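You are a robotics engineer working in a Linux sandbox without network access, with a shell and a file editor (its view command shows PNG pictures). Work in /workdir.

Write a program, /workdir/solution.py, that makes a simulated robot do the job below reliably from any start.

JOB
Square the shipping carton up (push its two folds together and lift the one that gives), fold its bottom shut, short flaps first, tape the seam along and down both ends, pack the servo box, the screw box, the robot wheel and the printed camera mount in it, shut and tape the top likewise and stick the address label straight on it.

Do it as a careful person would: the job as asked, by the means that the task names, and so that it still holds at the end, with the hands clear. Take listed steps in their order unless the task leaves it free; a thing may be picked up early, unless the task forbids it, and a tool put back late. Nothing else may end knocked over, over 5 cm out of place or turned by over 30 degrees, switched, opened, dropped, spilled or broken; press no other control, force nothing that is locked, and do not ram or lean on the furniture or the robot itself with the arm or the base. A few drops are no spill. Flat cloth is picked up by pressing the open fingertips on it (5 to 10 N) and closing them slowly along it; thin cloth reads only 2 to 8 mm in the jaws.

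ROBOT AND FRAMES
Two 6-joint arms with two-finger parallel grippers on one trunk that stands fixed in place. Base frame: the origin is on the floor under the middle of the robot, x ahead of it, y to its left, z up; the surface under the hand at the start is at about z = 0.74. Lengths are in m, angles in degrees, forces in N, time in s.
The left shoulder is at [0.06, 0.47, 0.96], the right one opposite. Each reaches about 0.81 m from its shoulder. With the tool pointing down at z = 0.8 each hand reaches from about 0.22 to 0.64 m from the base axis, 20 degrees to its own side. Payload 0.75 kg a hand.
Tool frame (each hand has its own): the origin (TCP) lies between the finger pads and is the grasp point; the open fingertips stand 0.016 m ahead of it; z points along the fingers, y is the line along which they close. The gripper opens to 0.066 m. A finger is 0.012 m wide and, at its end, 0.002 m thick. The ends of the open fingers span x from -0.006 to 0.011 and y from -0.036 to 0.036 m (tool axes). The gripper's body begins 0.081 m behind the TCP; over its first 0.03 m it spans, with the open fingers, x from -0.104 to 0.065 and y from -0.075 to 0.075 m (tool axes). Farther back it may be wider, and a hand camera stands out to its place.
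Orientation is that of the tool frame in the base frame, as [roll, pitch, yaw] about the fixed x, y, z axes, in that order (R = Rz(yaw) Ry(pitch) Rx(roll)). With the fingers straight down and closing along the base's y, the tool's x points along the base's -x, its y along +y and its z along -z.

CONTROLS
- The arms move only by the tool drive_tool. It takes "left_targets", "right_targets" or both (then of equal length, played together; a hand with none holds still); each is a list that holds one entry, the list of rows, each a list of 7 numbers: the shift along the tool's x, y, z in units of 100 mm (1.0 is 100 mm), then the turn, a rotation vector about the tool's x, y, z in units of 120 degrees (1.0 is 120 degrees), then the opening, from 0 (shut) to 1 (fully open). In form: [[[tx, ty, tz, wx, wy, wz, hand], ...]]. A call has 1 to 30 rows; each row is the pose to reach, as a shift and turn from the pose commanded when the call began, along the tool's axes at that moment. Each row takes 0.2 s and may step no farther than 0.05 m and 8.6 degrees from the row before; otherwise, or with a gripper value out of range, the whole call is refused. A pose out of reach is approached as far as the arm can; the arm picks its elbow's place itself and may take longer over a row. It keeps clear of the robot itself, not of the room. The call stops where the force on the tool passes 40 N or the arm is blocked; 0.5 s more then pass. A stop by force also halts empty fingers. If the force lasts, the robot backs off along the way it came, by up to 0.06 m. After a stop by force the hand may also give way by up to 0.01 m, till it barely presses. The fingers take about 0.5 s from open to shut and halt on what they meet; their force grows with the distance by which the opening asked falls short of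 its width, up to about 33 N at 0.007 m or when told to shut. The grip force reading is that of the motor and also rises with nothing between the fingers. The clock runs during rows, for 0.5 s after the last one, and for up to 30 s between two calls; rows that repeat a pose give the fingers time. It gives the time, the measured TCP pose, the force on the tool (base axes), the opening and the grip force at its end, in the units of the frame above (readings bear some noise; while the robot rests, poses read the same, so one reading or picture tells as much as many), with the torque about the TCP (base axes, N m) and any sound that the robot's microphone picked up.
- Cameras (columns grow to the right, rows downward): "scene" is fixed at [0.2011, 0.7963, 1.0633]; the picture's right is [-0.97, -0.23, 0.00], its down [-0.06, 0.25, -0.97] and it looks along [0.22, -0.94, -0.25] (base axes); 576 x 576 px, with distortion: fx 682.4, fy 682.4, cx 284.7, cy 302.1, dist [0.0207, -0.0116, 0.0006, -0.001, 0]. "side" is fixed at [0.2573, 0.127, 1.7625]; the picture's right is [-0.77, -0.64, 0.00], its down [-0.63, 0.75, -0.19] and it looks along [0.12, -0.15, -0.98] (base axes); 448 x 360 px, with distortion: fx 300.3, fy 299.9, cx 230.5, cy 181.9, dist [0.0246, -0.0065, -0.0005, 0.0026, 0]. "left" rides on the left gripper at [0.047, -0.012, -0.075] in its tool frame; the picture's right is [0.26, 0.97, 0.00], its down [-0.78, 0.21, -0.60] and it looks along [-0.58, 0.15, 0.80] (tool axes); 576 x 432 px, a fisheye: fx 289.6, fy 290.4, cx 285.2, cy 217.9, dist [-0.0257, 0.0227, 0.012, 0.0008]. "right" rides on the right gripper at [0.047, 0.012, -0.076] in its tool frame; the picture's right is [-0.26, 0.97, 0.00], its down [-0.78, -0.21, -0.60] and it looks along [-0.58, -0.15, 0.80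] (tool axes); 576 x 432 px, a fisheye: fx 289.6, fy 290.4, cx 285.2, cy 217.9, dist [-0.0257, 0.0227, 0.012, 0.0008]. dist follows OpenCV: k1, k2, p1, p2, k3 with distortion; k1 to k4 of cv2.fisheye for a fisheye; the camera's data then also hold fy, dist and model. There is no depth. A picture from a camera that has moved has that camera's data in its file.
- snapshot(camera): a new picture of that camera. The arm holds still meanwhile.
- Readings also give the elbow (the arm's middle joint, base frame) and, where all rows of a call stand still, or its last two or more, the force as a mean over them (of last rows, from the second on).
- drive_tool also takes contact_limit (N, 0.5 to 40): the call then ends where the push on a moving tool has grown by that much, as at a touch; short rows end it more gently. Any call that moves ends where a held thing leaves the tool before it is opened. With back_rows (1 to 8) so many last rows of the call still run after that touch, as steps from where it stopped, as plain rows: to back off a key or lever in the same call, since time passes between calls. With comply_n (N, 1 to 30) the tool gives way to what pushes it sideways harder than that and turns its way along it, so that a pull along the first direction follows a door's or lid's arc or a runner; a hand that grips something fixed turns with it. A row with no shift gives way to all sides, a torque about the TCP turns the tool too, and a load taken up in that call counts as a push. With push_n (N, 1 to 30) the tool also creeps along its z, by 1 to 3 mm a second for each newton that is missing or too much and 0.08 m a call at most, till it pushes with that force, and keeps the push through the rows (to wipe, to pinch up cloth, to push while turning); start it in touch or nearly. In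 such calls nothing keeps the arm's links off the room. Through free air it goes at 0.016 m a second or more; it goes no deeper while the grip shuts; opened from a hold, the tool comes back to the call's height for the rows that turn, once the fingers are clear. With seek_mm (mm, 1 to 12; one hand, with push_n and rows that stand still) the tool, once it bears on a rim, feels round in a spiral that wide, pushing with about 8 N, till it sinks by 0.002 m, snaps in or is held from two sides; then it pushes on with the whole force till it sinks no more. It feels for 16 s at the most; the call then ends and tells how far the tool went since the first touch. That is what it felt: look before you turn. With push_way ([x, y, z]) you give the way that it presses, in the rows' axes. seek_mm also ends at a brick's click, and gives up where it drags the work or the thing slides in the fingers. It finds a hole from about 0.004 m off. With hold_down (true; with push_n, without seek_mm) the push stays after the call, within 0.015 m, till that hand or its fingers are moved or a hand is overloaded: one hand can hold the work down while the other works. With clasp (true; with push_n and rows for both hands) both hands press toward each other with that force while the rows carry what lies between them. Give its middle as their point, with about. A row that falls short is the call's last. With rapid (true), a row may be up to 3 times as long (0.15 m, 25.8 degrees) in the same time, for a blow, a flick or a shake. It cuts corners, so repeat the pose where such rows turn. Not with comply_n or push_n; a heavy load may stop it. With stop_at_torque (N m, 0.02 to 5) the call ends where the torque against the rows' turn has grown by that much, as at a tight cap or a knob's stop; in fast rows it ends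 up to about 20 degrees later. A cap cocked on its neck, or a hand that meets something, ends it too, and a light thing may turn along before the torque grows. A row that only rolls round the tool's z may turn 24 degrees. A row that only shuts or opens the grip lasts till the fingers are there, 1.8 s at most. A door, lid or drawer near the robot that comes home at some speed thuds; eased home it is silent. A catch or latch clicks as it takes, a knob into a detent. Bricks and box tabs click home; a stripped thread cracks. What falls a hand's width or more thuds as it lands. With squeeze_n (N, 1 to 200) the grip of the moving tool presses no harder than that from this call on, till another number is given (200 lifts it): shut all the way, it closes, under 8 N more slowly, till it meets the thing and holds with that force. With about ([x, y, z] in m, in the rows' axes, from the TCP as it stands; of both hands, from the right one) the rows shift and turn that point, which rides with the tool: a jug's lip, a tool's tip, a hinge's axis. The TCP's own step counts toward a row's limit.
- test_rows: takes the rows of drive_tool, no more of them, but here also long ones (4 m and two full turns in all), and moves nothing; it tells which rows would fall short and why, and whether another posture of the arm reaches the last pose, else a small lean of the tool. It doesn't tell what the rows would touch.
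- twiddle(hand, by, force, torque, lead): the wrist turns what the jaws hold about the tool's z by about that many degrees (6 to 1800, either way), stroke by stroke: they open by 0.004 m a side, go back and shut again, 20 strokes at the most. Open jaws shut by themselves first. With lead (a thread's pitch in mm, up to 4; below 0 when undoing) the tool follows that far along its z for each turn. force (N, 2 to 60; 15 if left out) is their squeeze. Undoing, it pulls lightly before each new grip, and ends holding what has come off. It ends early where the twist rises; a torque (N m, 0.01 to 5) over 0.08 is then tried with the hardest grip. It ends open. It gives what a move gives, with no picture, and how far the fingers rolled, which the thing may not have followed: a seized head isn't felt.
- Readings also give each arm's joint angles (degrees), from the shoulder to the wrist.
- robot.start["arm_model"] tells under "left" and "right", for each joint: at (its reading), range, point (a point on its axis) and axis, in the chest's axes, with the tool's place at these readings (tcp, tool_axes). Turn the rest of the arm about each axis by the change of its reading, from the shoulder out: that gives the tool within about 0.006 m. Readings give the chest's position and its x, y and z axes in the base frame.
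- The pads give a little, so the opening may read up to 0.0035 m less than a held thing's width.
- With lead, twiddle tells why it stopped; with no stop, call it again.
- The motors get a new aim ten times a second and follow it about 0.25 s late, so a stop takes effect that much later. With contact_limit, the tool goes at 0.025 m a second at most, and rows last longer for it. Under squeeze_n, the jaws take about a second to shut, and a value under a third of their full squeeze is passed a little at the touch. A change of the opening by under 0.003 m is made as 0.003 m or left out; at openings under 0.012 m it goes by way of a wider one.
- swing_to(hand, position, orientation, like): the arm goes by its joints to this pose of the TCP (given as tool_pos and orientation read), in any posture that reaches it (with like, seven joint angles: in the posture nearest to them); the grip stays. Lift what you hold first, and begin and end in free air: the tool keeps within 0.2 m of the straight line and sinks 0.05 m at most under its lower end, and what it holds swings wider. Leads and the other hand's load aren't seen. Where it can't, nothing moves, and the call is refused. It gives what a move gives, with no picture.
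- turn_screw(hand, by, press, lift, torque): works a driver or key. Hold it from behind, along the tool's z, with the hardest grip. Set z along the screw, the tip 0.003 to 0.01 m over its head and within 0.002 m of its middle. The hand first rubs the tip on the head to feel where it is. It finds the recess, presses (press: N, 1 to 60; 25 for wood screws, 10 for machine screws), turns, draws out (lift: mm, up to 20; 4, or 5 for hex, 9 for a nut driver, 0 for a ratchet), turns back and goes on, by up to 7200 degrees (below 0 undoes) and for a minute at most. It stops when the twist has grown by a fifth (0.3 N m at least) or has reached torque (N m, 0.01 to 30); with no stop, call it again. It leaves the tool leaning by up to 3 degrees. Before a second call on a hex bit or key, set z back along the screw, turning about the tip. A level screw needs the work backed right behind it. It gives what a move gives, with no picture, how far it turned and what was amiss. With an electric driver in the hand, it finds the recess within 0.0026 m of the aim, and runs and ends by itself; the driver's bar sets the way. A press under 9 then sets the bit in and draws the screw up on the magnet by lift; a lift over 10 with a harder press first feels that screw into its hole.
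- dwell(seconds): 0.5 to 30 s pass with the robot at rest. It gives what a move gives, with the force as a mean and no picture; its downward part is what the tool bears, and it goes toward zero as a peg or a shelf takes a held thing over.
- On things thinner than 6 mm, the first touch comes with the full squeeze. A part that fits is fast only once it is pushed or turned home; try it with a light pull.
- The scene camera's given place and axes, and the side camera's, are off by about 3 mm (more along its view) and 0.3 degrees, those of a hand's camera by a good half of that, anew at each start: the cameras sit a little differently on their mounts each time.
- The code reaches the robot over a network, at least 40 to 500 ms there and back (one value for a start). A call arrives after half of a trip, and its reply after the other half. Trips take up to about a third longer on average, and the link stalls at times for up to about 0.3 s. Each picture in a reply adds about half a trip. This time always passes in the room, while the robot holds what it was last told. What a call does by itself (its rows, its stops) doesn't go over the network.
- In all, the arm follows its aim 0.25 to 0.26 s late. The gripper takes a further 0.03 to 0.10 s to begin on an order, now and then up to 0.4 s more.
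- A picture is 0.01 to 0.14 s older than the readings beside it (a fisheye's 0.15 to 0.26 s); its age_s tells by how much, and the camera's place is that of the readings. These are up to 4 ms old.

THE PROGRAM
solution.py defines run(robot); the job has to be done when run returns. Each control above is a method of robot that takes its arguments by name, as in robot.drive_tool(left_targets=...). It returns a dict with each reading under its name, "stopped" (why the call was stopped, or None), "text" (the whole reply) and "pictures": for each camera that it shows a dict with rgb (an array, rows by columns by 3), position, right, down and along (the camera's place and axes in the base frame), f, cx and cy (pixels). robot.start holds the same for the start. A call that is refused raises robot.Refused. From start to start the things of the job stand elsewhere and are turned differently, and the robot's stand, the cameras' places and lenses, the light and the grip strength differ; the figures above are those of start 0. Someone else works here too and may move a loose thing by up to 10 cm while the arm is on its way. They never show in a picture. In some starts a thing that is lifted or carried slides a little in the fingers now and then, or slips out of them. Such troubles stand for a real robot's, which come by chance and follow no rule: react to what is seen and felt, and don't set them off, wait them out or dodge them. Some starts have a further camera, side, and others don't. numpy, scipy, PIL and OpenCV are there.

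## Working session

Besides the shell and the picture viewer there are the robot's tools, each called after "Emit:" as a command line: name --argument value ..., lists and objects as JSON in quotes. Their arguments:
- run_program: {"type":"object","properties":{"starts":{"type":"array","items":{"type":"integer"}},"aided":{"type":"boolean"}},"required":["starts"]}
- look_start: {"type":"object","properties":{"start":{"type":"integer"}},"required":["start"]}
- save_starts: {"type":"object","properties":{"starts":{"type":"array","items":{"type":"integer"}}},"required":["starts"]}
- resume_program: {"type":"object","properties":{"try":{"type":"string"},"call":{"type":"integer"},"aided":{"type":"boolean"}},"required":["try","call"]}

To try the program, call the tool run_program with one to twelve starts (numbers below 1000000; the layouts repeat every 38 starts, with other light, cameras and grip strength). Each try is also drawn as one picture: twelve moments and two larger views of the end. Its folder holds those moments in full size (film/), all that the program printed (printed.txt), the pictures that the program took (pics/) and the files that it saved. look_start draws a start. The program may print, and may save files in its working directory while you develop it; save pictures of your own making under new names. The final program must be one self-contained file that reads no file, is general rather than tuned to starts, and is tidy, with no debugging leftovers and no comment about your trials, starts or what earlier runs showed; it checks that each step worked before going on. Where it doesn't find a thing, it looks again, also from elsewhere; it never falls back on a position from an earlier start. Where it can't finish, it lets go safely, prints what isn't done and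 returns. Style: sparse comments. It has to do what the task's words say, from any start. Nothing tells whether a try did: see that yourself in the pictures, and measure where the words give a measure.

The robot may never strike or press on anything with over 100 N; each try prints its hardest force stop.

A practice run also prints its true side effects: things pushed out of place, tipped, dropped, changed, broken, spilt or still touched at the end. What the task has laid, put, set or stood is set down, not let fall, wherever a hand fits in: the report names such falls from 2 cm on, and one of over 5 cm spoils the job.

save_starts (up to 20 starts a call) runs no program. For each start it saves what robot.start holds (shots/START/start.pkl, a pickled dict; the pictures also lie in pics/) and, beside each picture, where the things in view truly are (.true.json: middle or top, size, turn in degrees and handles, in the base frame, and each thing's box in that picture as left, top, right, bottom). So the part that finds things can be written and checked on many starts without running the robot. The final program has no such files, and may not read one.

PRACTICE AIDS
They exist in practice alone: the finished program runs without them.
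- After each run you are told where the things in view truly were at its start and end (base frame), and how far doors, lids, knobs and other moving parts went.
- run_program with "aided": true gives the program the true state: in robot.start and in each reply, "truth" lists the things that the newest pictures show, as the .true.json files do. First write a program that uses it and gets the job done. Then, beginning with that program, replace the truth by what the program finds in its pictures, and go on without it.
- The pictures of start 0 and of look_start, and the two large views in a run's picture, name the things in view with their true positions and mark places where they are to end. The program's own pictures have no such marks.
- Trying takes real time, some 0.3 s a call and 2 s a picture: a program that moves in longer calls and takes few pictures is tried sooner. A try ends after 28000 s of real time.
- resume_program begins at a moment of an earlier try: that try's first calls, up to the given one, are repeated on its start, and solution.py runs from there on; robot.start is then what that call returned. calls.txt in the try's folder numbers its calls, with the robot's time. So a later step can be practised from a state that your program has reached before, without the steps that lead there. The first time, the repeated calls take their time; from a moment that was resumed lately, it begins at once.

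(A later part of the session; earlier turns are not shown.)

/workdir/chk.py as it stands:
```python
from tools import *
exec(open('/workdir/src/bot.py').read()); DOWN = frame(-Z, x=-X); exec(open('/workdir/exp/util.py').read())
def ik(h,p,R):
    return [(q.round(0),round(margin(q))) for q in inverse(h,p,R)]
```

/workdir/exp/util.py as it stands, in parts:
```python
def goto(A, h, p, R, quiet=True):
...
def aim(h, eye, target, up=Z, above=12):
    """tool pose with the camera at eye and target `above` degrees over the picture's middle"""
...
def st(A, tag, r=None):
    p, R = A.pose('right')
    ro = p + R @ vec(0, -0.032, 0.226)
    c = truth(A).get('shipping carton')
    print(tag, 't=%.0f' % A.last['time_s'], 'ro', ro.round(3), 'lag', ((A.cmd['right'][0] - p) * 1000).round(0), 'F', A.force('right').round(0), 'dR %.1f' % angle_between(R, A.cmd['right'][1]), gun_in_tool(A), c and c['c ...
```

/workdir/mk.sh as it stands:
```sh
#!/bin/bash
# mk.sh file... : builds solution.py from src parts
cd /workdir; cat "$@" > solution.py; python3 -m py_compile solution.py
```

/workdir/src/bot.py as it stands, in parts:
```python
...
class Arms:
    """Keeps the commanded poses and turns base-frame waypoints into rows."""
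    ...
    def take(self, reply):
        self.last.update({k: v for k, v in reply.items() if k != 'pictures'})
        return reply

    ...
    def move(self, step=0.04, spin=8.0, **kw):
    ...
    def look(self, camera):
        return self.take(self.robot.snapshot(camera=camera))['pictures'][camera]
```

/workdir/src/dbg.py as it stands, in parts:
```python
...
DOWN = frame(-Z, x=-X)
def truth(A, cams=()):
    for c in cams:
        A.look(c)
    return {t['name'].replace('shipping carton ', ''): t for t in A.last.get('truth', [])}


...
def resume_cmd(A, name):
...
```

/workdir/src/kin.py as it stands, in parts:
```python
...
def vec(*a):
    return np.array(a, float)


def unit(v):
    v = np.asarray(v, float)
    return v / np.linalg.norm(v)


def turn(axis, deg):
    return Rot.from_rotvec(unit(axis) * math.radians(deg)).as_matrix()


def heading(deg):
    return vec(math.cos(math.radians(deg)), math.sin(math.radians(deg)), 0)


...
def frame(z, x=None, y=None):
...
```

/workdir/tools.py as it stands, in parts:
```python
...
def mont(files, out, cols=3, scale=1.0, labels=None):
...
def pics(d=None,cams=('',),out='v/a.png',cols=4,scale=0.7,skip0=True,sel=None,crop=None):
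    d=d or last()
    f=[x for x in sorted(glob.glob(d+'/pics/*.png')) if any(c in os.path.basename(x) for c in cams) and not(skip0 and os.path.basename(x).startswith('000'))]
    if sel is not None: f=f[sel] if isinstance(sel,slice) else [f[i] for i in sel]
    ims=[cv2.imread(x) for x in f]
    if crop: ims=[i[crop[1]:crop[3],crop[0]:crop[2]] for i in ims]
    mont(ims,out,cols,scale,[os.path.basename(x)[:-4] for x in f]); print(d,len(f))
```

View /workdir/v/a.png

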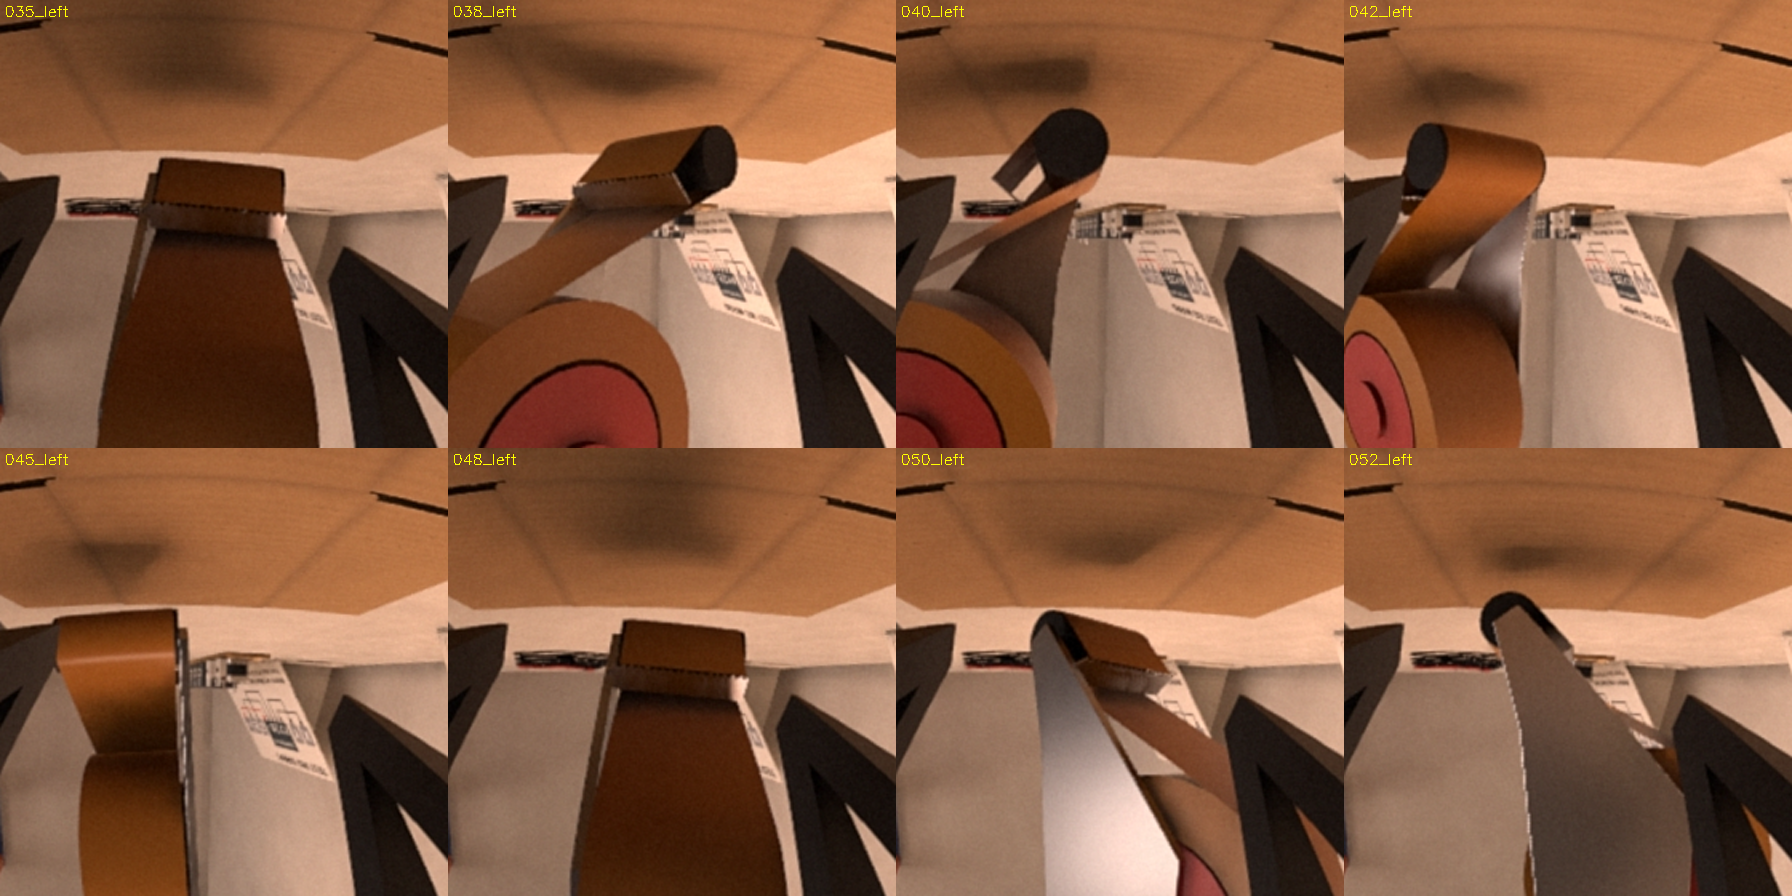

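```bash
cd /workdir; cat >> exp/util.py <<'EOF'


RO = vec(0, -0.032, 0.226)


def inline(u, phi):
    """tool axes for the in-line gun: travel u, handle phi over the travel direction"""
    z = -(u * math.cos(math.radians(phi)) + Z * math.sin(math.radians(phi)))
    return frame(z, x=np.cross(u, Z))


def world_pitch(A, u):
    g = truth(A).get('red tape gun')
    d = unit(np.array(g['centre']) - np.array(g['handles'][0]))
    return math.degrees(math.asin(d @ np.cross(Z, u)))
EOF
cat > exp/e8.py <<'EOF'


def run(robot):
    A = Arms(robot)
    resume_cmd(A, '011_start1')
    u = heading(-77); w = heading(13)
    c = vec(0.392, -0.043, 0)
    p, R = aim('left', vec(0.36, 0.09, 0.83), vec(0.42, -0.12, 0.76), -Z)
    goto(A, 'left', p, R)
    A.look('scene')
    for phi in (90, 60, 35):
        R = inline(u, phi)
        def at(uu, z):
            return (c + uu * u + z * Z - R @ RO, R)
        A.move(right=[at(0.07, 0.81)])
        A.move(right=[at(0.07, 0.79)])
        e = world_pitch(A, u)
        R = turn(np.cross(R[:, 2], w), -e) @ R
        A.move(right=[at(0.07, 0.785)]); print('phi', phi, 'pitch', e, world_pitch(A, u))
        for z in (0.77, 0.76, 0.752):
            A.move(right=[at(0.07, z)], step=0.01); st(A, 'z%.3f' % z)
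        A.take(robot.dwell(seconds=1))
        A.look('left'); A.look('scene')
        for uu in (0.09, 0.12):
            A.move(right=[at(uu, 0.752)], step=0.01); st(A, 'u%.3f' % uu)
        print(world_pitch(A, u))
        A.look('left'); A.look('scene')
        A.move(right=[at(0.12, 0.80)], step=0.01); st(A, 'up')
        A.look('left'); A.look('scene')
EOF
python3 -c "
from chk import *
p, R = aim('left', vec(0.36, 0.09, 0.83), vec(0.42, -0.12, 0.76), -Z); print(p,R[:,2],ik('left',p,R))
u=heading(-77); c = vec(0.392, -0.043, 0)
print(inline(u,90)-turn(Z,13)@DOWN)
for phi in (90,60,35):
    R=inline(u,phi); print(phi, ik('right',c+0.07*u+0.79*Z-R@RO,R))
"
./mk.sh src/kin.py src/bot.py src/cam.py src/dbg.py exp/util.py exp/e8.py
```

```text
[0.3839 0.0052 0.8151] [ 0.2049 -0.7084 -0.6754] [(array([  49.,   36.,  101.,   94.,   18., -127.]), 34), (array([ 49.,  36., 101., -86., -18.,  53.]), 34)]
[[-0.  0. -0.]
 [ 0.  0.  0.]
 [ 0.  0.  0.]]
90 [(array([49., 35., 47.,  0., 99., 36.]), 27), (array([  49.,   35.,   47., -180.,  -99., -144.]), -5)]
60 [(array([25., 15., 87., 31., 74.,  4.]), 52), (array([  25.,   15.,   87., -149.,  -74., -176.]), -1)]
35 [(array([  5.,  22.,  99.,  56.,  78., -30.]), 48), (array([   5.,   22.,   99., -124.,  -78.,  150.]), 25)]
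```

Emit:
resume_program --try "011_start1" --call 25 --aided true

```text
start 1: the program ran to its end; ended at 70 s after 50 calls; force stops 0; side effects: tape gun is still touched; picture: runs/015_start1/film.png
truly, at the start (base frame, m): shipping carton middle [0.392, -0.043, 0.742], turned -77.0 degrees; servo box middle [0.318, 0.176, 0.754], turned -115.0 degrees; shipping carton inside top [0.349, -0.053, 0.818], turned -77.0 degrees; screw box middle [0.414, 0.184, 0.756], turned -37.0 degrees; robot wheel middle [0.418, 0.288, 0.751], turned 68.0 degrees; printed camera mount middle [0.33, 0.297, 0.757], turned 37.0 degrees; address label middle [0.592, 0.253, 0.815], turned -87.0 degrees; shipping carton left bottom flap middle [0.303, -0.032, 0.748], turned to 0.0 degrees (shut 90.0, open 0.0); shipping carton front bottom flap middle [0.305, -0.062, 0.742], turned to 0.0 degrees (shut 90.0, open 0.0); shipping carton left wall middle [0.385, -0.013, 0.748], turned to 2.0 degrees (shut 90.0, open 0.0); shipping carton back bottom flap middle [0.339, -0.208, 0.751], turned to 0.0 degrees (shut 90.0, open 0.0); shipping carton back wall middle [0.425, -0.189, 0.751], turned to 178.0 degrees (shut 90.0, open 0.0); shipping carton right bottom flap middle [0.349, -0.237, 0.744], turned to -0.0 degrees (shut 90.0, open 0.0); shipping carton left top flap middle [0.468, 0.005, 0.748], turned to 0.0 degrees (shut 90.0, open 0.0); shipping carton front top flap middle [0.479, -0.023, 0.742], turned to 0.0 degrees (shut 90.0, open 0.0); shipping carton back top flap middle [0.512, -0.169, 0.751], turned to 0.0 degrees (shut 90.0, open 0.0)
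truly, at the end (base frame, m): shipping carton middle [0.392, -0.043, 0.742], turned -77.0 degrees; servo box middle [0.318, 0.176, 0.754], turned -115.0 degrees; shipping carton inside top [0.349, -0.052, 0.818], turned -77.0 degrees; screw box middle [0.414, 0.184, 0.756], turned -37.0 degrees; robot wheel middle [0.418, 0.288, 0.751], turned 68.0 degrees; printed camera mount middle [0.33, 0.297, 0.757], turned 37.0 degrees; address label middle [0.592, 0.253, 0.815], turned -87.0 degrees; shipping carton left wall middle [0.385, -0.013, 0.748], turned to 2.0 degrees (shut 90.0, open 0.0); shipping carton left top flap middle [0.468, 0.006, 0.748], turned to 0.0 degrees (shut 90.0, open 0.0); shipping carton left bottom flap middle [0.303, -0.032, 0.748], turned to 0.0 degrees (shut 90.0, open 0.0); shipping carton front top flap middle [0.479, -0.023, 0.742], turned to 0.0 degrees (shut 90.0, open 0.0); red tape gun middle [0.428, -0.233, 0.888], turned 104.0 degrees; shipping carton front bottom flap middle [0.305, -0.062, 0.742], turned to 0.0 degrees (shut 90.0, open 0.0); shipping carton right wall middle [0.432, -0.218, 0.744], turned to 2.0 degrees (shut 90.0, open 0.0); shipping carton back wall middle [0.425, -0.189, 0.751], turned to 178.0 degrees (shut 90.0, open 0.0); shipping carton right bottom flap middle [0.349, -0.237, 0.744], turned to 0.0 degrees (shut 90.0, open 0.0)
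truly, parts that move: shipping carton left bottom flap turns from 90 (shut) to 0 (open) degrees: 0 at the start, 0 to 0 on the way, 0 at the end; shipping carton front bottom flap turns from 90 (shut) to 0 (open) degrees: 0 at the start, 0 to 0 on the way, 0 at the end; shipping carton left wall turns from 90 (shut) to 0 (open) degrees: 2 at the start, 2 to 2 on the way, 2 at the end; shipping carton back bottom flap turns from 90 (shut) to 0 (open) degrees: 0 at the start, 0 to 0 on the way, 0 at the end; shipping carton back wall turns from 90 (shut) to 0 (open) degrees: 178 at the start, 178 to 178 on the way, 178 at the end; shipping carton right bottom flap turns from 90 (shut) to 0 (open) degrees: -0 at the start, -0 to -0 on the way, 0 at the end; shipping carton left top flap turns from 90 (shut) to 0 (open) degrees: 0 at the start, 0 to 0 on the way, 0 at the end; shipping carton front top flap turns from 90 (shut) to 0 (open) degrees: 0 at the start, 0 to 0 on the way, 0 at the end
3.  -1. -11.] F [ 3.  6. 23.] dR 1.1 h [-6.  2.  5.] pitch -4.8 roll -10.0 [0.392, -0.043, 0.745] 
z0.752 t=38 ro [ 0.412 -0.109  0.769] lag [  2.  -0. -18.] F [ 3.  8. 31.] dR 1.9 h [-6.  1.  5.] pitch -5.2 roll -10.5 [0.392, -0.043, 0.745] 
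u0.090 t=41 ro [ 0.42  -0.127  0.769] lag [  1.  -1. -17.] F [ 5.  8. 28.] dR 2.2 h [-6.  1.  5.] pitch -4.9 roll -10.1 [0.392, -0.043, 0.745] 
u0.120 t=42 ro [ 0.427 -0.154  0.768] lag [  0.  -3. -16.] F [ 5.  7. 26.] dR 2.3 h [-7.  1.  5.] pitch -4.2 roll -10.5 [0.392, -0.043, 0.745] 
3.206149196033697
up t=44 ro [ 0.414 -0.166  0.79 ] lag [ 1.  2. 11.] F [-11. -11. -10.] dR 1.5 h [-7.  1.  6.] pitch -4.1 roll -6.3 [0.392, -0.043, 0.742] 
phi 60 pitch 1.846808615338975 0.681659574548543
z0.770 t=49 ro [ 0.411 -0.106  0.779] lag [-2. -1. -7.] F [ 2. -1. 13.] dR 1.3 h [-4. -4.  8.] pitch -1.6 roll 1.7 [0.392, -0.043, 0.742] 
z0.760 t=50 ro [ 0.412 -0.099  0.776] lag [ -2.  -4. -13.] F [ 4. -0. 16.] dR 2.3 h [-3. -4.  8.] pitch -1.5 roll 3.2 [0.392, -0.043, 0.742] 
z0.752 t=51 ro [ 0.414 -0.094  0.775] lag [ -2.  -6. -19.] F [ 2. -1. 22.] dR 3.1 h [-2. -4.  8.] pitch -1.9 roll 2.8 [0.392, -0.043, 0.742] 
u0.090 t=54 ro [ 0.415 -0.102  0.772] lag [  1. -16. -15.] F [ 4.  5. 17.] dR 3.5 h [-3. -3.  7.] pitch -1.3 roll 4.2 [0.392, -0.043, 0.742] 
u0.120 t=55 ro [ 0.42  -0.132  0.77 ] lag [  0. -16. -13.] F [ 4.  4. 15.] dR 3.4 h [-3. -2.  8.] pitch -1.0 roll 5.1 [0.392, -0.043, 0.742] 
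0.09461056734667297
up t=57 ro [ 0.409 -0.164  0.784] lag [ 2.  0. 16.] F [-3.  1. -5.] dR 2.3 h [-4. -4.  8.] pitch -2.1 roll -1.8 [0.392, -0.043, 0.745] 
phi 35 pitch -0.04044457376947625 0.09529353924751408
z0.770 t=62 ro [ 0.407 -0.11   0.774] lag [-1.  0. -2.] F [ 0. -1.  6.] dR 0.8 h [ 2. -5. 10.] pitch 0.1 roll 1.9 [0.392, -0.043, 0.742] 
z0.760 t=62 ro [ 0.408 -0.108  0.767] lag [-1. -1. -5.] F [ 1. -2.  8.] dR 1.1 h [ 2. -5.  9.] pitch 0.1 roll 3.6 [0.392, -0.043, 0.742] 
z0.752 t=63 ro [ 0.41  -0.102  0.766] lag [-2. -3. -8.] F [-1. -1. 12.] dR 2.1 h [ 2. -5.  9.] pitch 0.3 roll 3.8 [0.392, -0.043, 0.742] 
u0.090 t=66 ro [ 0.411 -0.116  0.766] lag [ 1. -8. -6.] F [-6.  2.  9.] dR 2.6 h [ 2. -5.  9.] pitch 0.2 roll 4.0 [0.392, -0.043, 0.742] 
u0.120 t=68 ro [ 0.417 -0.144  0.765] lag [ 1. -9. -6.] F [-7.  2.  8.] dR 2.6 h [ 2. -5.  9.] pitch 0.1 roll 4.0 [0.392, -0.043, 0.742] 
0.31919385678207013
up t=70 ro [ 0.407 -0.16   0.782] lag [ 4. -1. 19.] F [ 2.  2. -8.] dR 2.7 h [ 1. -5.  9.] pitch -0.3 roll -1.1 [0.392, -0.043, 0.742]
```

```bash
cd /workdir; cat runs/015*/printed.txt | cut -c1-220; python3 -c "
from tools import *
pics(cams=('left',),cols=3,scale=1.6,crop=(140,40,440,260),out='v/b.png')
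pics(cams=('scene',),cols=3,scale=1.6,crop=(250,270,550,470),sel=slice(-9,None))
mont(['v/a.png','v/b.png'],'v/a.png',1)
"
```

```text
phi 90 pitch 3.233869542249368 1.4826417377114298
z0.770 t=36 ro [ 0.406 -0.109  0.771] lag [ 3. -3. -1.] F [ 6. 10. 17.] dR 0.4 h [-6.  2.  6.] pitch -5.0 roll -9.8 [0.392, -0.043, 0.742] 
z0.760 t=37 ro [ 0.408 -0.11   0.771] lag [  3.  -1. -11.] F [ 3.  6. 23.] dR 1.1 h [-6.  2.  5.] pitch -4.8 roll -10.0 [0.392, -0.043, 0.745] 
z0.752 t=38 ro [ 0.412 -0.109  0.769] lag [  2.  -0. -18.] F [ 3.  8. 31.] dR 1.9 h [-6.  1.  5.] pitch -5.2 roll -10.5 [0.392, -0.043, 0.745] 
u0.090 t=41 ro [ 0.42  -0.127  0.769] lag [  1.  -1. -17.] F [ 5.  8. 28.] dR 2.2 h [-6.  1.  5.] pitch -4.9 roll -10.1 [0.392, -0.043, 0.745] 
u0.120 t=42 ro [ 0.427 -0.154  0.768] lag [  0.  -3. -16.] F [ 5.  7. 26.] dR 2.3 h [-7.  1.  5.] pitch -4.2 roll -10.5 [0.392, -0.043, 0.745] 
3.206149196033697
up t=44 ro [ 0.414 -0.166  0.79 ] lag [ 1.  2. 11.] F [-11. -11. -10.] dR 1.5 h [-7.  1.  6.] pitch -4.1 roll -6.3 [0.392, -0.043, 0.742] 
phi 60 pitch 1.846808615338975 0.681659574548543
z0.770 t=49 ro [ 0.411 -0.106  0.779] lag [-2. -1. -7.] F [ 2. -1. 13.] dR 1.3 h [-4. -4.  8.] pitch -1.6 roll 1.7 [0.392, -0.043, 0.742] 
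z0.760 t=50 ro [ 0.412 -0.099  0.776] lag [ -2.  -4. -13.] F [ 4. -0. 16.] dR 2.3 h [-3. -4.  8.] pitch -1.5 roll 3.2 [0.392, -0.043, 0.742] 
z0.752 t=51 ro [ 0.414 -0.094  0.775] lag [ -2.  -6. -19.] F [ 2. -1. 22.] dR 3.1 h [-2. -4.  8.] pitch -1.9 roll 2.8 [0.392, -0.043, 0.742] 
u0.090 t=54 ro [ 0.415 -0.102  0.772] lag [  1. -16. -15.] F [ 4.  5. 17.] dR 3.5 h [-3. -3.  7.] pitch -1.3 roll 4.2 [0.392, -0.043, 0.742] 
u0.120 t=55 ro [ 0.42  -0.132  0.77 ] lag [  0. -16. -13.] F [ 4.  4. 15.] dR 3.4 h [-3. -2.  8.] pitch -1.0 roll 5.1 [0.392, -0.043, 0.742] 
0.09461056734667297
up t=57 ro [ 0.409 -0.164  0.784] lag [ 2.  0. 16.] F [-3.  1. -5.] dR 2.3 h [-4. -4.  8.] pitch -2.1 roll -1.8 [0.392, -0.043, 0.745] 
phi 35 pitch -0.04044457376947625 0.09529353924751408
z0.770 t=62 ro [ 0.407 -0.11   0.774] lag [-1.  0. -2.] F [ 0. -1.  6.] dR 0.8 h [ 2. -5. 10.] pitch 0.1 roll 1.9 [0.392, -0.043, 0.742] 
z0.760 t=62 ro [ 0.408 -0.108  0.767] lag [-1. -1. -5.] F [ 1. -2.  8.] dR 1.1 h [ 2. -5.  9.] pitch 0.1 roll 3.6 [0.392, -0.043, 0.742] 
z0.752 t=63 ro [ 0.41  -0.102  0.766] lag [-2. -3. -8.] F [-1. -1. 12.] dR 2.1 h [ 2. -5.  9.] pitch 0.3 roll 3.8 [0.392, -0.043, 0.742] 
u0.090 t=66 ro [ 0.411 -0.116  0.766] lag [ 1. -8. -6.] F [-6.  2.  9.] dR 2.6 h [ 2. -5.  9.] pitch 0.2 roll 4.0 [0.392, -0.043, 0.742] 
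u0.120 t=68 ro [ 0.417 -0.144  0.765] lag [ 1. -9. -6.] F [-7.  2.  8.] dR 2.6 h [ 2. -5.  9.] pitch 0.1 roll 4.0 [0.392, -0.043, 0.742] 
0.31919385678207013
up t=70 ro [ 0.407 -0.16   0.782] lag [ 4. -1. 19.] F [ 2.  2. -8.] dR 2.7 h [ 1. -5.  9.] pitch -0.3 roll -1.1 [0.392, -0.043, 0.742] 
/workdir/runs/015_start1 9
/workdir/runs/015_start1 9
```

View /workdir/v/a.png

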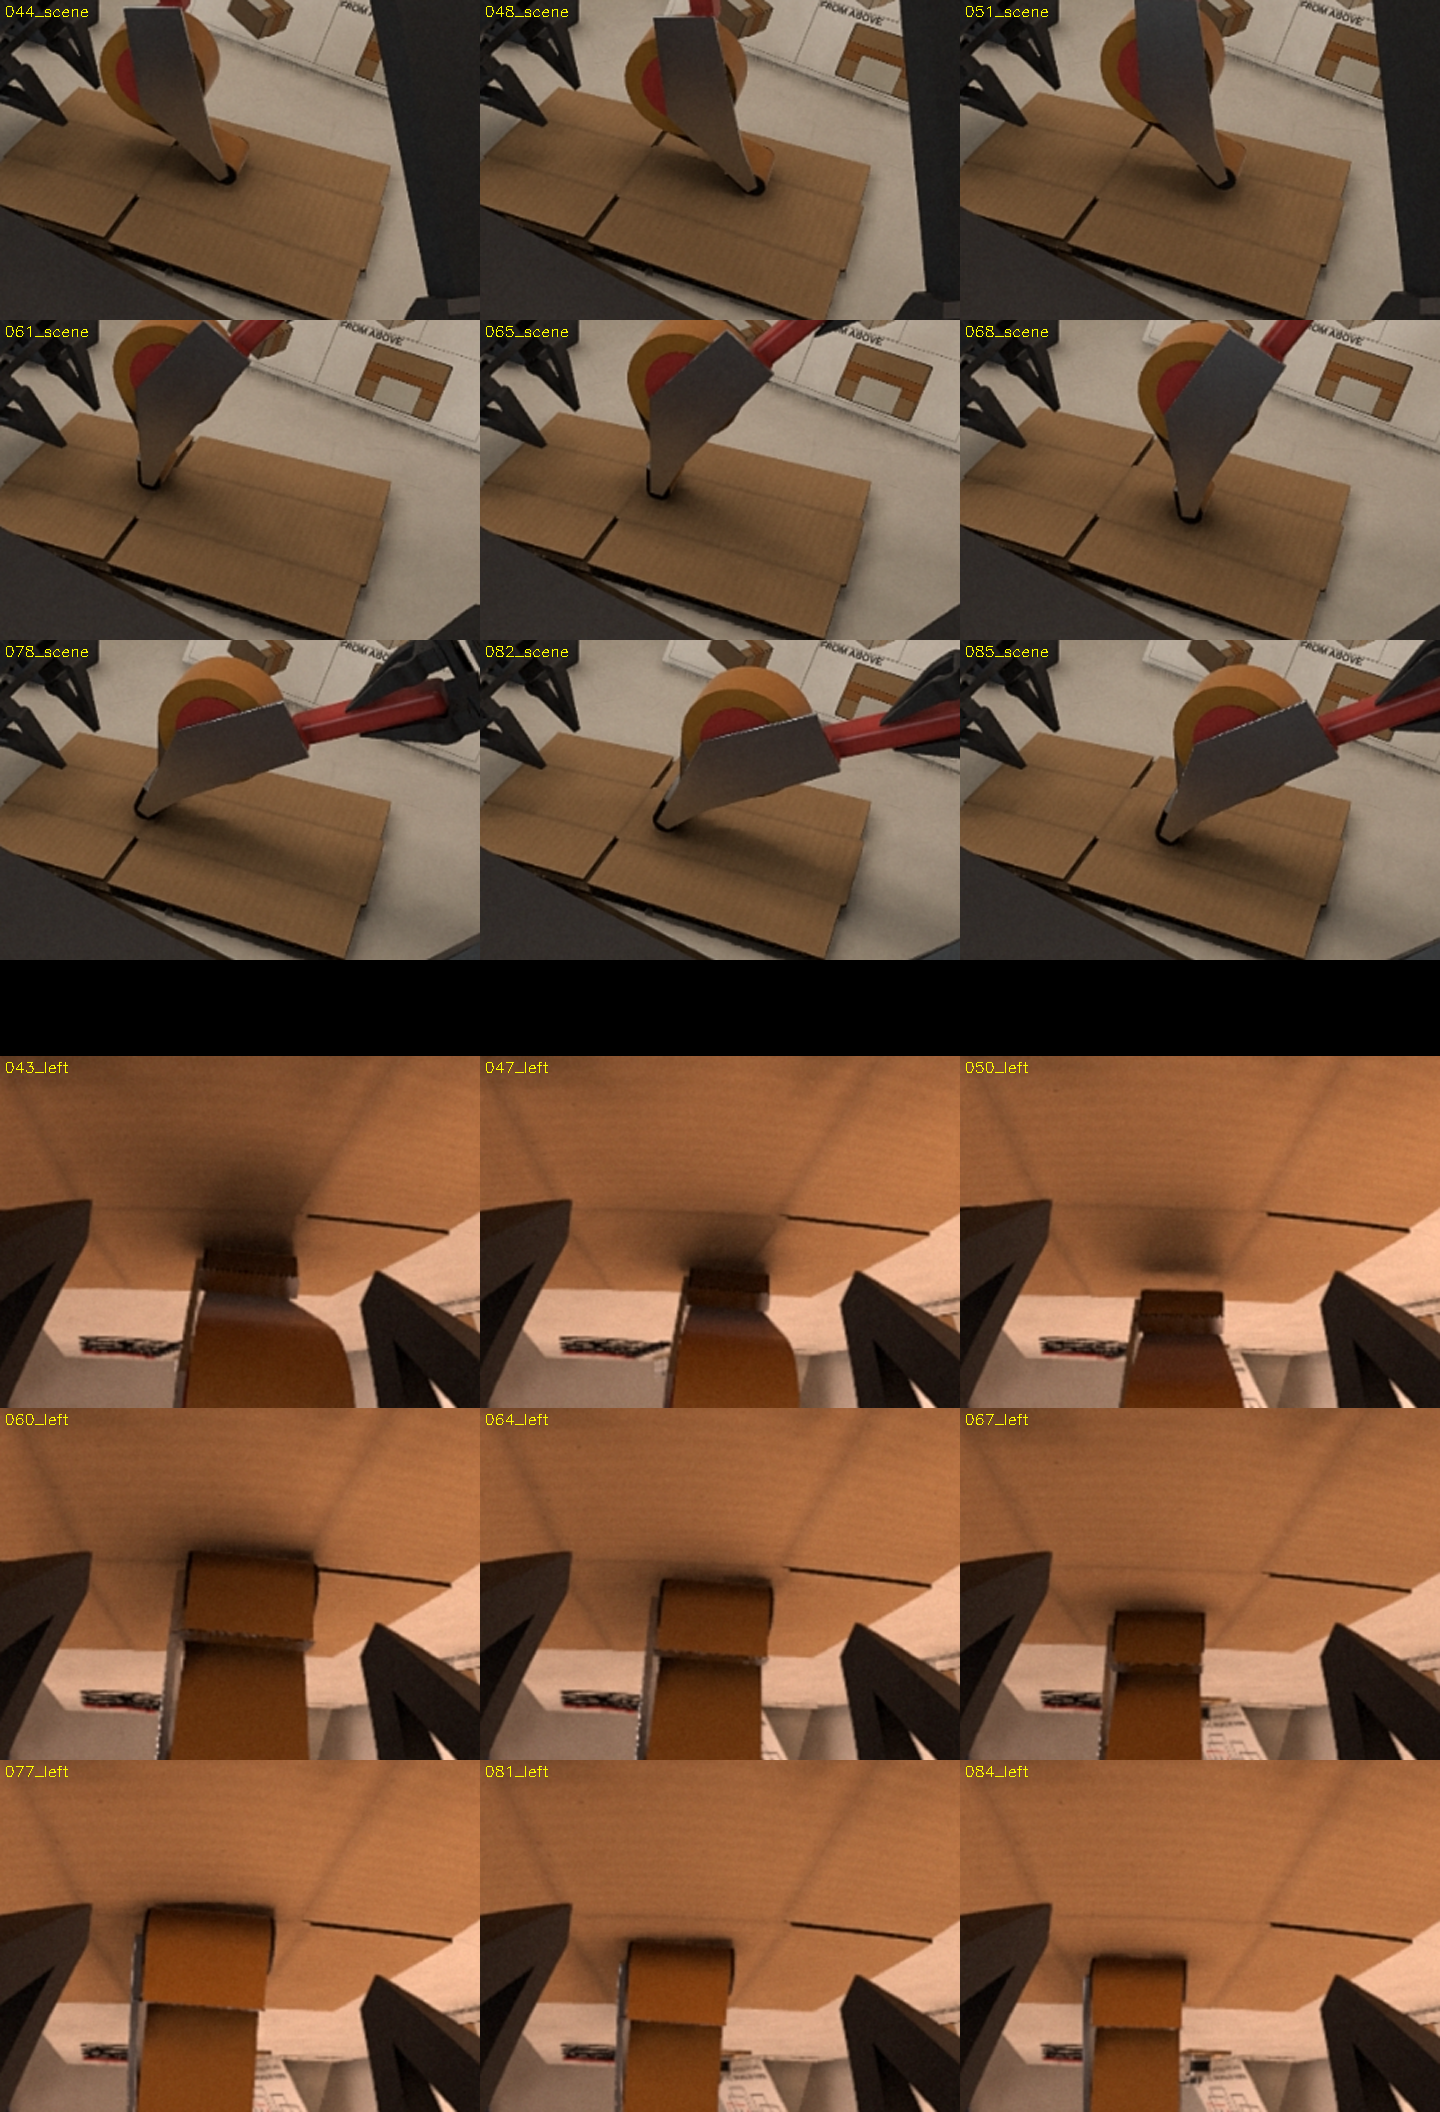

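```bash
cd /workdir; cat > exp/e8.py <<'EOF'


def stroke(A, p0, u, phi, length, zs=(0.77, 0.76, 0.752)):
    w = np.cross(Z, u)
    R = inline(u, phi)
    def at(uu, z):
        return (p0 + uu * u + z * Z - R @ RO, R)
    A.move(right=[at(0, 0.81)])
    A.move(right=[at(0, 0.795)])
    e = world_pitch(A, u)
    R = turn(np.cross(R[:, 2], w), -e) @ R
    A.move(right=[at(0, 0.79)]); print('phi', phi, 'pitch %.1f' % e, '%.1f' % world_pitch(A, u))
    for z in zs:
        A.move(right=[at(0, z)], step=0.01)
    st(A, 'down')
    A.take(A.robot.dwell(seconds=1))
    A.look('scene')
    A.move(right=[at(length, zs[-1])], step=0.01); st(A, 'drawn')
    A.look('scene')
    A.move(right=[at(length, 0.80)], step=0.01); st(A, 'up')
    A.look('scene')


def run(robot):
    A = Arms(robot)
    resume_cmd(A, '011_start1')
    u = heading(-77); w = heading(13)
    c = vec(0.392, -0.043, 0)
    A.move(left=[(vec(0.3, 0.35, 1.0),)])
    A.look('scene')
    stroke(A, c - 0.02 * u + 0.02 * w, -w, 60, 0.07)
    A.move(right=[(vec(0.42, -0.2, 1.04), turn(Z, 13) @ DOWN), (None, turn(Z, 100) @ DOWN), (None, turn(Z, 193) @ DOWN)])
    for phi in (112, 124, 134):
        stroke(A, c + 0.16 * u, -u, phi, 0.05)
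EOF
python3 -c "
from chk import *
u=heading(-77); w=heading(13); c = vec(0.392, -0.043, 0)
R=inline(-w,60); print(ik('right',c-0.02*u+0.02*w+0.81*Z-R@RO,R))
for phi in (112,124,134):
    R=inline(-u,phi); print(phi, ik('right',c+0.11*u+0.81*Z-R@RO,R))
"
./mk.sh src/kin.py src/bot.py src/cam.py src/dbg.py exp/util.py exp/e8.py
```

```text
[(array([ 68.,  17.,  80., -26.,  67., 152.]), 23), (array([ 68.,  17.,  80., 154., -67., -28.]), 21)]
112 [(array([  19.,   13.,   86.,   22.,   80., -178.]), -3), (array([  19.,   13.,   86., -158.,  -80.,    2.]), 17)]
124 [(array([  8.,  15.,  93.,  35.,  78., 166.]), 9), (array([   8.,   15.,   93., -145.,  -78.,  -14.]), 27)]
134 [(array([  1.,  20.,  96.,  44.,  80., 154.]), 21), (array([   1.,   20.,   96., -136.,  -80.,  -26.]), 25)]
```

```bash
cd /workdir; python3 - <<'EOF'
s=open('exp/e8.py').read()
s=s.replace("""    A.move(right=[(vec(0.42, -0.2, 1.04), turn(Z, 13) @ DOWN), (None, turn(Z, 100) @ DOWN), (None, turn(Z, 193) @ DOWN)])
""","""    A.move(right=[(vec(0.42, -0.26, 1.04), turn(Z, -90) @ DOWN)])
""").replace("stroke(A, c + 0.16 * u, -u, phi, 0.05)","stroke(A, c + 0.16 * u + 0.01 * w, heading(125), phi, 0.05)")
open('exp/e8.py','w').write(s)
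EOF
python3 -c "
from chk import *
u=heading(-77); w=heading(13); c = vec(0.392, -0.043, 0)
for phi in (112,124,134):
    R=inline(heading(125),phi); print(phi, ik('right',c+0.11*u+0.81*Z-R@RO,R))
"
./mk.sh src/kin.py src/bot.py src/cam.py src/dbg.py exp/util.py exp/e8.py
```

```text
112 [(array([ 20.,  28.,  63.,  21.,  95., 165.]), 10), (array([  20.,   28.,   63., -159.,  -95.,  -15.]), 10)]
124 [(array([ 11.,  35.,  60.,  31.,  98., 157.]), 18), (array([  11.,   35.,   60., -149.,  -98.,  -23.]), 7)]
134 [(array([  6.,  42.,  57.,  39., 103., 152.]), 23), (array([   6.,   42.,   57., -141., -103.,  -28.]), 2)]
```

Emit:
resume_program --try "011_start1" --call 25 --aided true

```text
start 1: the program ran to its end; ended at 80 s after 51 calls; force stops 0; side effects: tape gun is still touched; picture: runs/016_start1/film.png
truly, at the start (base frame, m): shipping carton middle [0.392, -0.043, 0.742], turned -77.0 degrees; servo box middle [0.318, 0.176, 0.754], turned -115.0 degrees; shipping carton inside top [0.349, -0.053, 0.818], turned -77.0 degrees; screw box middle [0.414, 0.184, 0.756], turned -37.0 degrees; robot wheel middle [0.418, 0.288, 0.751], turned 68.0 degrees; printed camera mount middle [0.33, 0.297, 0.757], turned 37.0 degrees; address label middle [0.592, 0.253, 0.815], turned -87.0 degrees; shipping carton left bottom flap middle [0.303, -0.032, 0.748], turned to 0.0 degrees (shut 90.0, open 0.0); shipping carton front bottom flap middle [0.305, -0.062, 0.742], turned to 0.0 degrees (shut 90.0, open 0.0); shipping carton left wall middle [0.385, -0.013, 0.748], turned to 2.0 degrees (shut 90.0, open 0.0); shipping carton back bottom flap middle [0.339, -0.208, 0.751], turned to 0.0 degrees (shut 90.0, open 0.0); shipping carton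 back wall middle [0.425, -0.189, 0.751], turned to 178.0 degrees (shut 90.0, open 0.0); shipping carton right bottom flap middle [0.349, -0.237, 0.744], turned to -0.0 degrees (shut 90.0, open 0.0); shipping carton left top flap middle [0.468, 0.005, 0.748], turned to 0.0 degrees (shut 90.0, open 0.0); shipping carton front top flap middle [0.479, -0.023, 0.742], turned to 0.0 degrees (shut 90.0, open 0.0); shipping carton back top flap middle [0.512, -0.169, 0.751], turned to 0.0 degrees (shut 90.0, open 0.0)
truly, at the end (base frame, m): shipping carton middle [0.392, -0.043, 0.745], turned -77.0 degrees; servo box middle [0.318, 0.176, 0.754], turned -115.0 degrees; shipping carton inside top [0.349, -0.054, 0.821], turned -77.0 degrees; screw box middle [0.414, 0.184, 0.756], turned -37.0 degrees; robot wheel middle [0.418, 0.288, 0.751], turned 68.0 degrees; printed camera mount middle [0.33, 0.297, 0.757], turned 37.0 degrees; address label middle [0.592, 0.253, 0.815], turned -87.0 degrees; red tape gun middle [0.462, -0.276, 0.837], turned 129.0 degrees; shipping carton right top flap middle [0.515, -0.199, 0.742], turned to 0.2 degrees (shut 90.0, open 0.0); shipping carton right wall middle [0.432, -0.218, 0.742], turned to 2.0 degrees (shut 90.0, open 0.0); shipping carton back top flap middle [0.512, -0.169, 0.75], turned to 0.0 degrees (shut 90.0, open 0.0); shipping carton back wall middle [0.425, -0.189, 0.75], turned to 178.0 degrees (shut 90.0, open 0.0); shipping carton right bottom flap middle [0.349, -0.237, 0.742], turned to 0.0 degrees (shut 90.0, open 0.0); shipping carton back bottom flap middle [0.339, -0.209, 0.749], turned to 0.4 degrees (shut 90.0, open 0.0); shipping carton front top flap middle [0.479, -0.023, 0.745], turned to 0.1 degrees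 (shut 90.0, open 0.0); shipping carton left top flap middle [0.468, 0.005, 0.752], turned to 0.3 degrees (shut 90.0, open 0.0)
truly, parts that move: shipping carton left bottom flap turns from 90 (shut) to 0 (open) degrees: 0 at the start, 0 to 0 on the way, 0 at the end; shipping carton front bottom flap turns from 90 (shut) to 0 (open) degrees: 0 at the start, 0 to 0.1 on the way, 0.1 at the end; shipping carton left wall turns from 90 (shut) to 0 (open) degrees: 2 at the start, 2 to 2 on the way, 2 at the end; shipping carton back bottom flap turns from 90 (shut) to 0 (open) degrees: 0 at the start, 0 to 0.4 on the way, 0.4 at the end; shipping carton back wall turns from 90 (shut) to 0 (open) degrees: 178 at the start, 178 to 178 on the way, 178 at the end; shipping carton right bottom flap turns from 90 (shut) to 0 (open) degrees: -0 at the start, -0 to -0 on the way, 0 at the end; shipping carton left top flap turns from 90 (shut) to 0 (open) degrees: 0 at the start, 0 to 0.3 on the way, 0.3 at the end; shipping carton front top flap turns from 90 (shut) to 0 (open) degrees: 0 at the start, 0 to 0.1 on the way, 0.1 at the end
phi 60 pitch 4.4 1.4
down t=38 ro [ 0.411 -0.015  0.759] lag [-0. -2. -5.] F [-1.  2. 10.] dR 1.2 h [-1.  2.  4.] pitch -3.9 roll 7.5 [0.392, -0.043, 0.742] 
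drawn t=42 ro [ 0.348 -0.03   0.756] lag [-6. -3. -2.] F [2. 6. 7.] dR 1.3 h [-0.  2.  4.] pitch -3.3 roll 8.8 [0.392, -0.043, 0.742] 
up t=44 ro [ 0.332 -0.05   0.773] lag [ 2.  5. 24.] F [ 1.  3. -9.] dR 3.2 h [-1.  4.  5.] pitch -0.5 roll 2.4 [0.392, -0.043, 0.742] 
phi 112 pitch 3.2 0.7
down t=53 ro [ 0.441 -0.19   0.765] lag [-1.  0. -9.] F [ 5. -2. 19.] dR 2.3 h [-7.  2.  7.] pitch -3.6 roll -6.5 [0.392, -0.043, 0.745] 
drawn t=56 ro [ 0.41  -0.145  0.763] lag [-1. -3. -6.] F [ 8.  1. 17.] dR 2.7 h [-8.  1.  6.] pitch -3.3 roll -7.3 [0.392, -0.043, 0.742] 
up t=58 ro [ 0.399 -0.16   0.783] lag [ 2.  1. 18.] F [-3. -1. -8.] dR 2.3 h [-7.  2.  7.] pitch -1.8 roll 1.4 [0.392, -0.043, 0.742] 
phi 124 pitch 3.2 0.8
down t=64 ro [ 0.437 -0.189  0.765] lag [ 1. -2. -8.] F [ 3. -3. 15.] dR 1.8 h [-9.  2.  8.] pitch -4.0 roll -4.8 [0.392, -0.043, 0.745] 
drawn t=67 ro [ 0.412 -0.15   0.762] lag [-3.  1. -4.] F [ 9. -1. 15.] dR 2.6 h [-9.  2.  7.] pitch -3.2 roll -5.6 [0.392, -0.043, 0.745] 
up t=69 ro [ 0.398 -0.159  0.779] lag [ 2.  1. 24.] F [ 3.  1. -9.] dR 2.9 h [-9.  3.  8.] pitch -1.4 roll -0.8 [0.392, -0.043, 0.742] 
phi 134 pitch 2.2 -0.1
down t=75 ro [ 0.449 -0.202  0.776] lag [ -5.  13. -20.] F [ 8. -7. 26.] dR 2.8 h [-8.  3.  8.] pitch -3.8 roll -4.7 [0.392, -0.043, 0.746] 
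drawn t=78 ro [ 0.454 -0.18   0.78 ] lag [-22.  37. -26.] F [ 13. -10.  27.] dR 6.5 h [-8.  2.  7.] pitch -6.4 roll -0.6 [0.392, -0.043, 0.745] 
up t=80 ro [ 0.401 -0.159  0.784] lag [ 3.  2. 18.] F [-4. -0. -7.] dR 1.8 h [-9.  3.  5.] pitch -3.4 roll 2.2 [0.392, -0.043, 0.745]
```

```bash
cd /workdir; python3 -c "
from tools import *
pics(cams=('scene',),cols=3,scale=1.6,crop=(230,270,530,470),sel=slice(-12,None))
"
```

```text
/workdir/runs/016_start1 12
```

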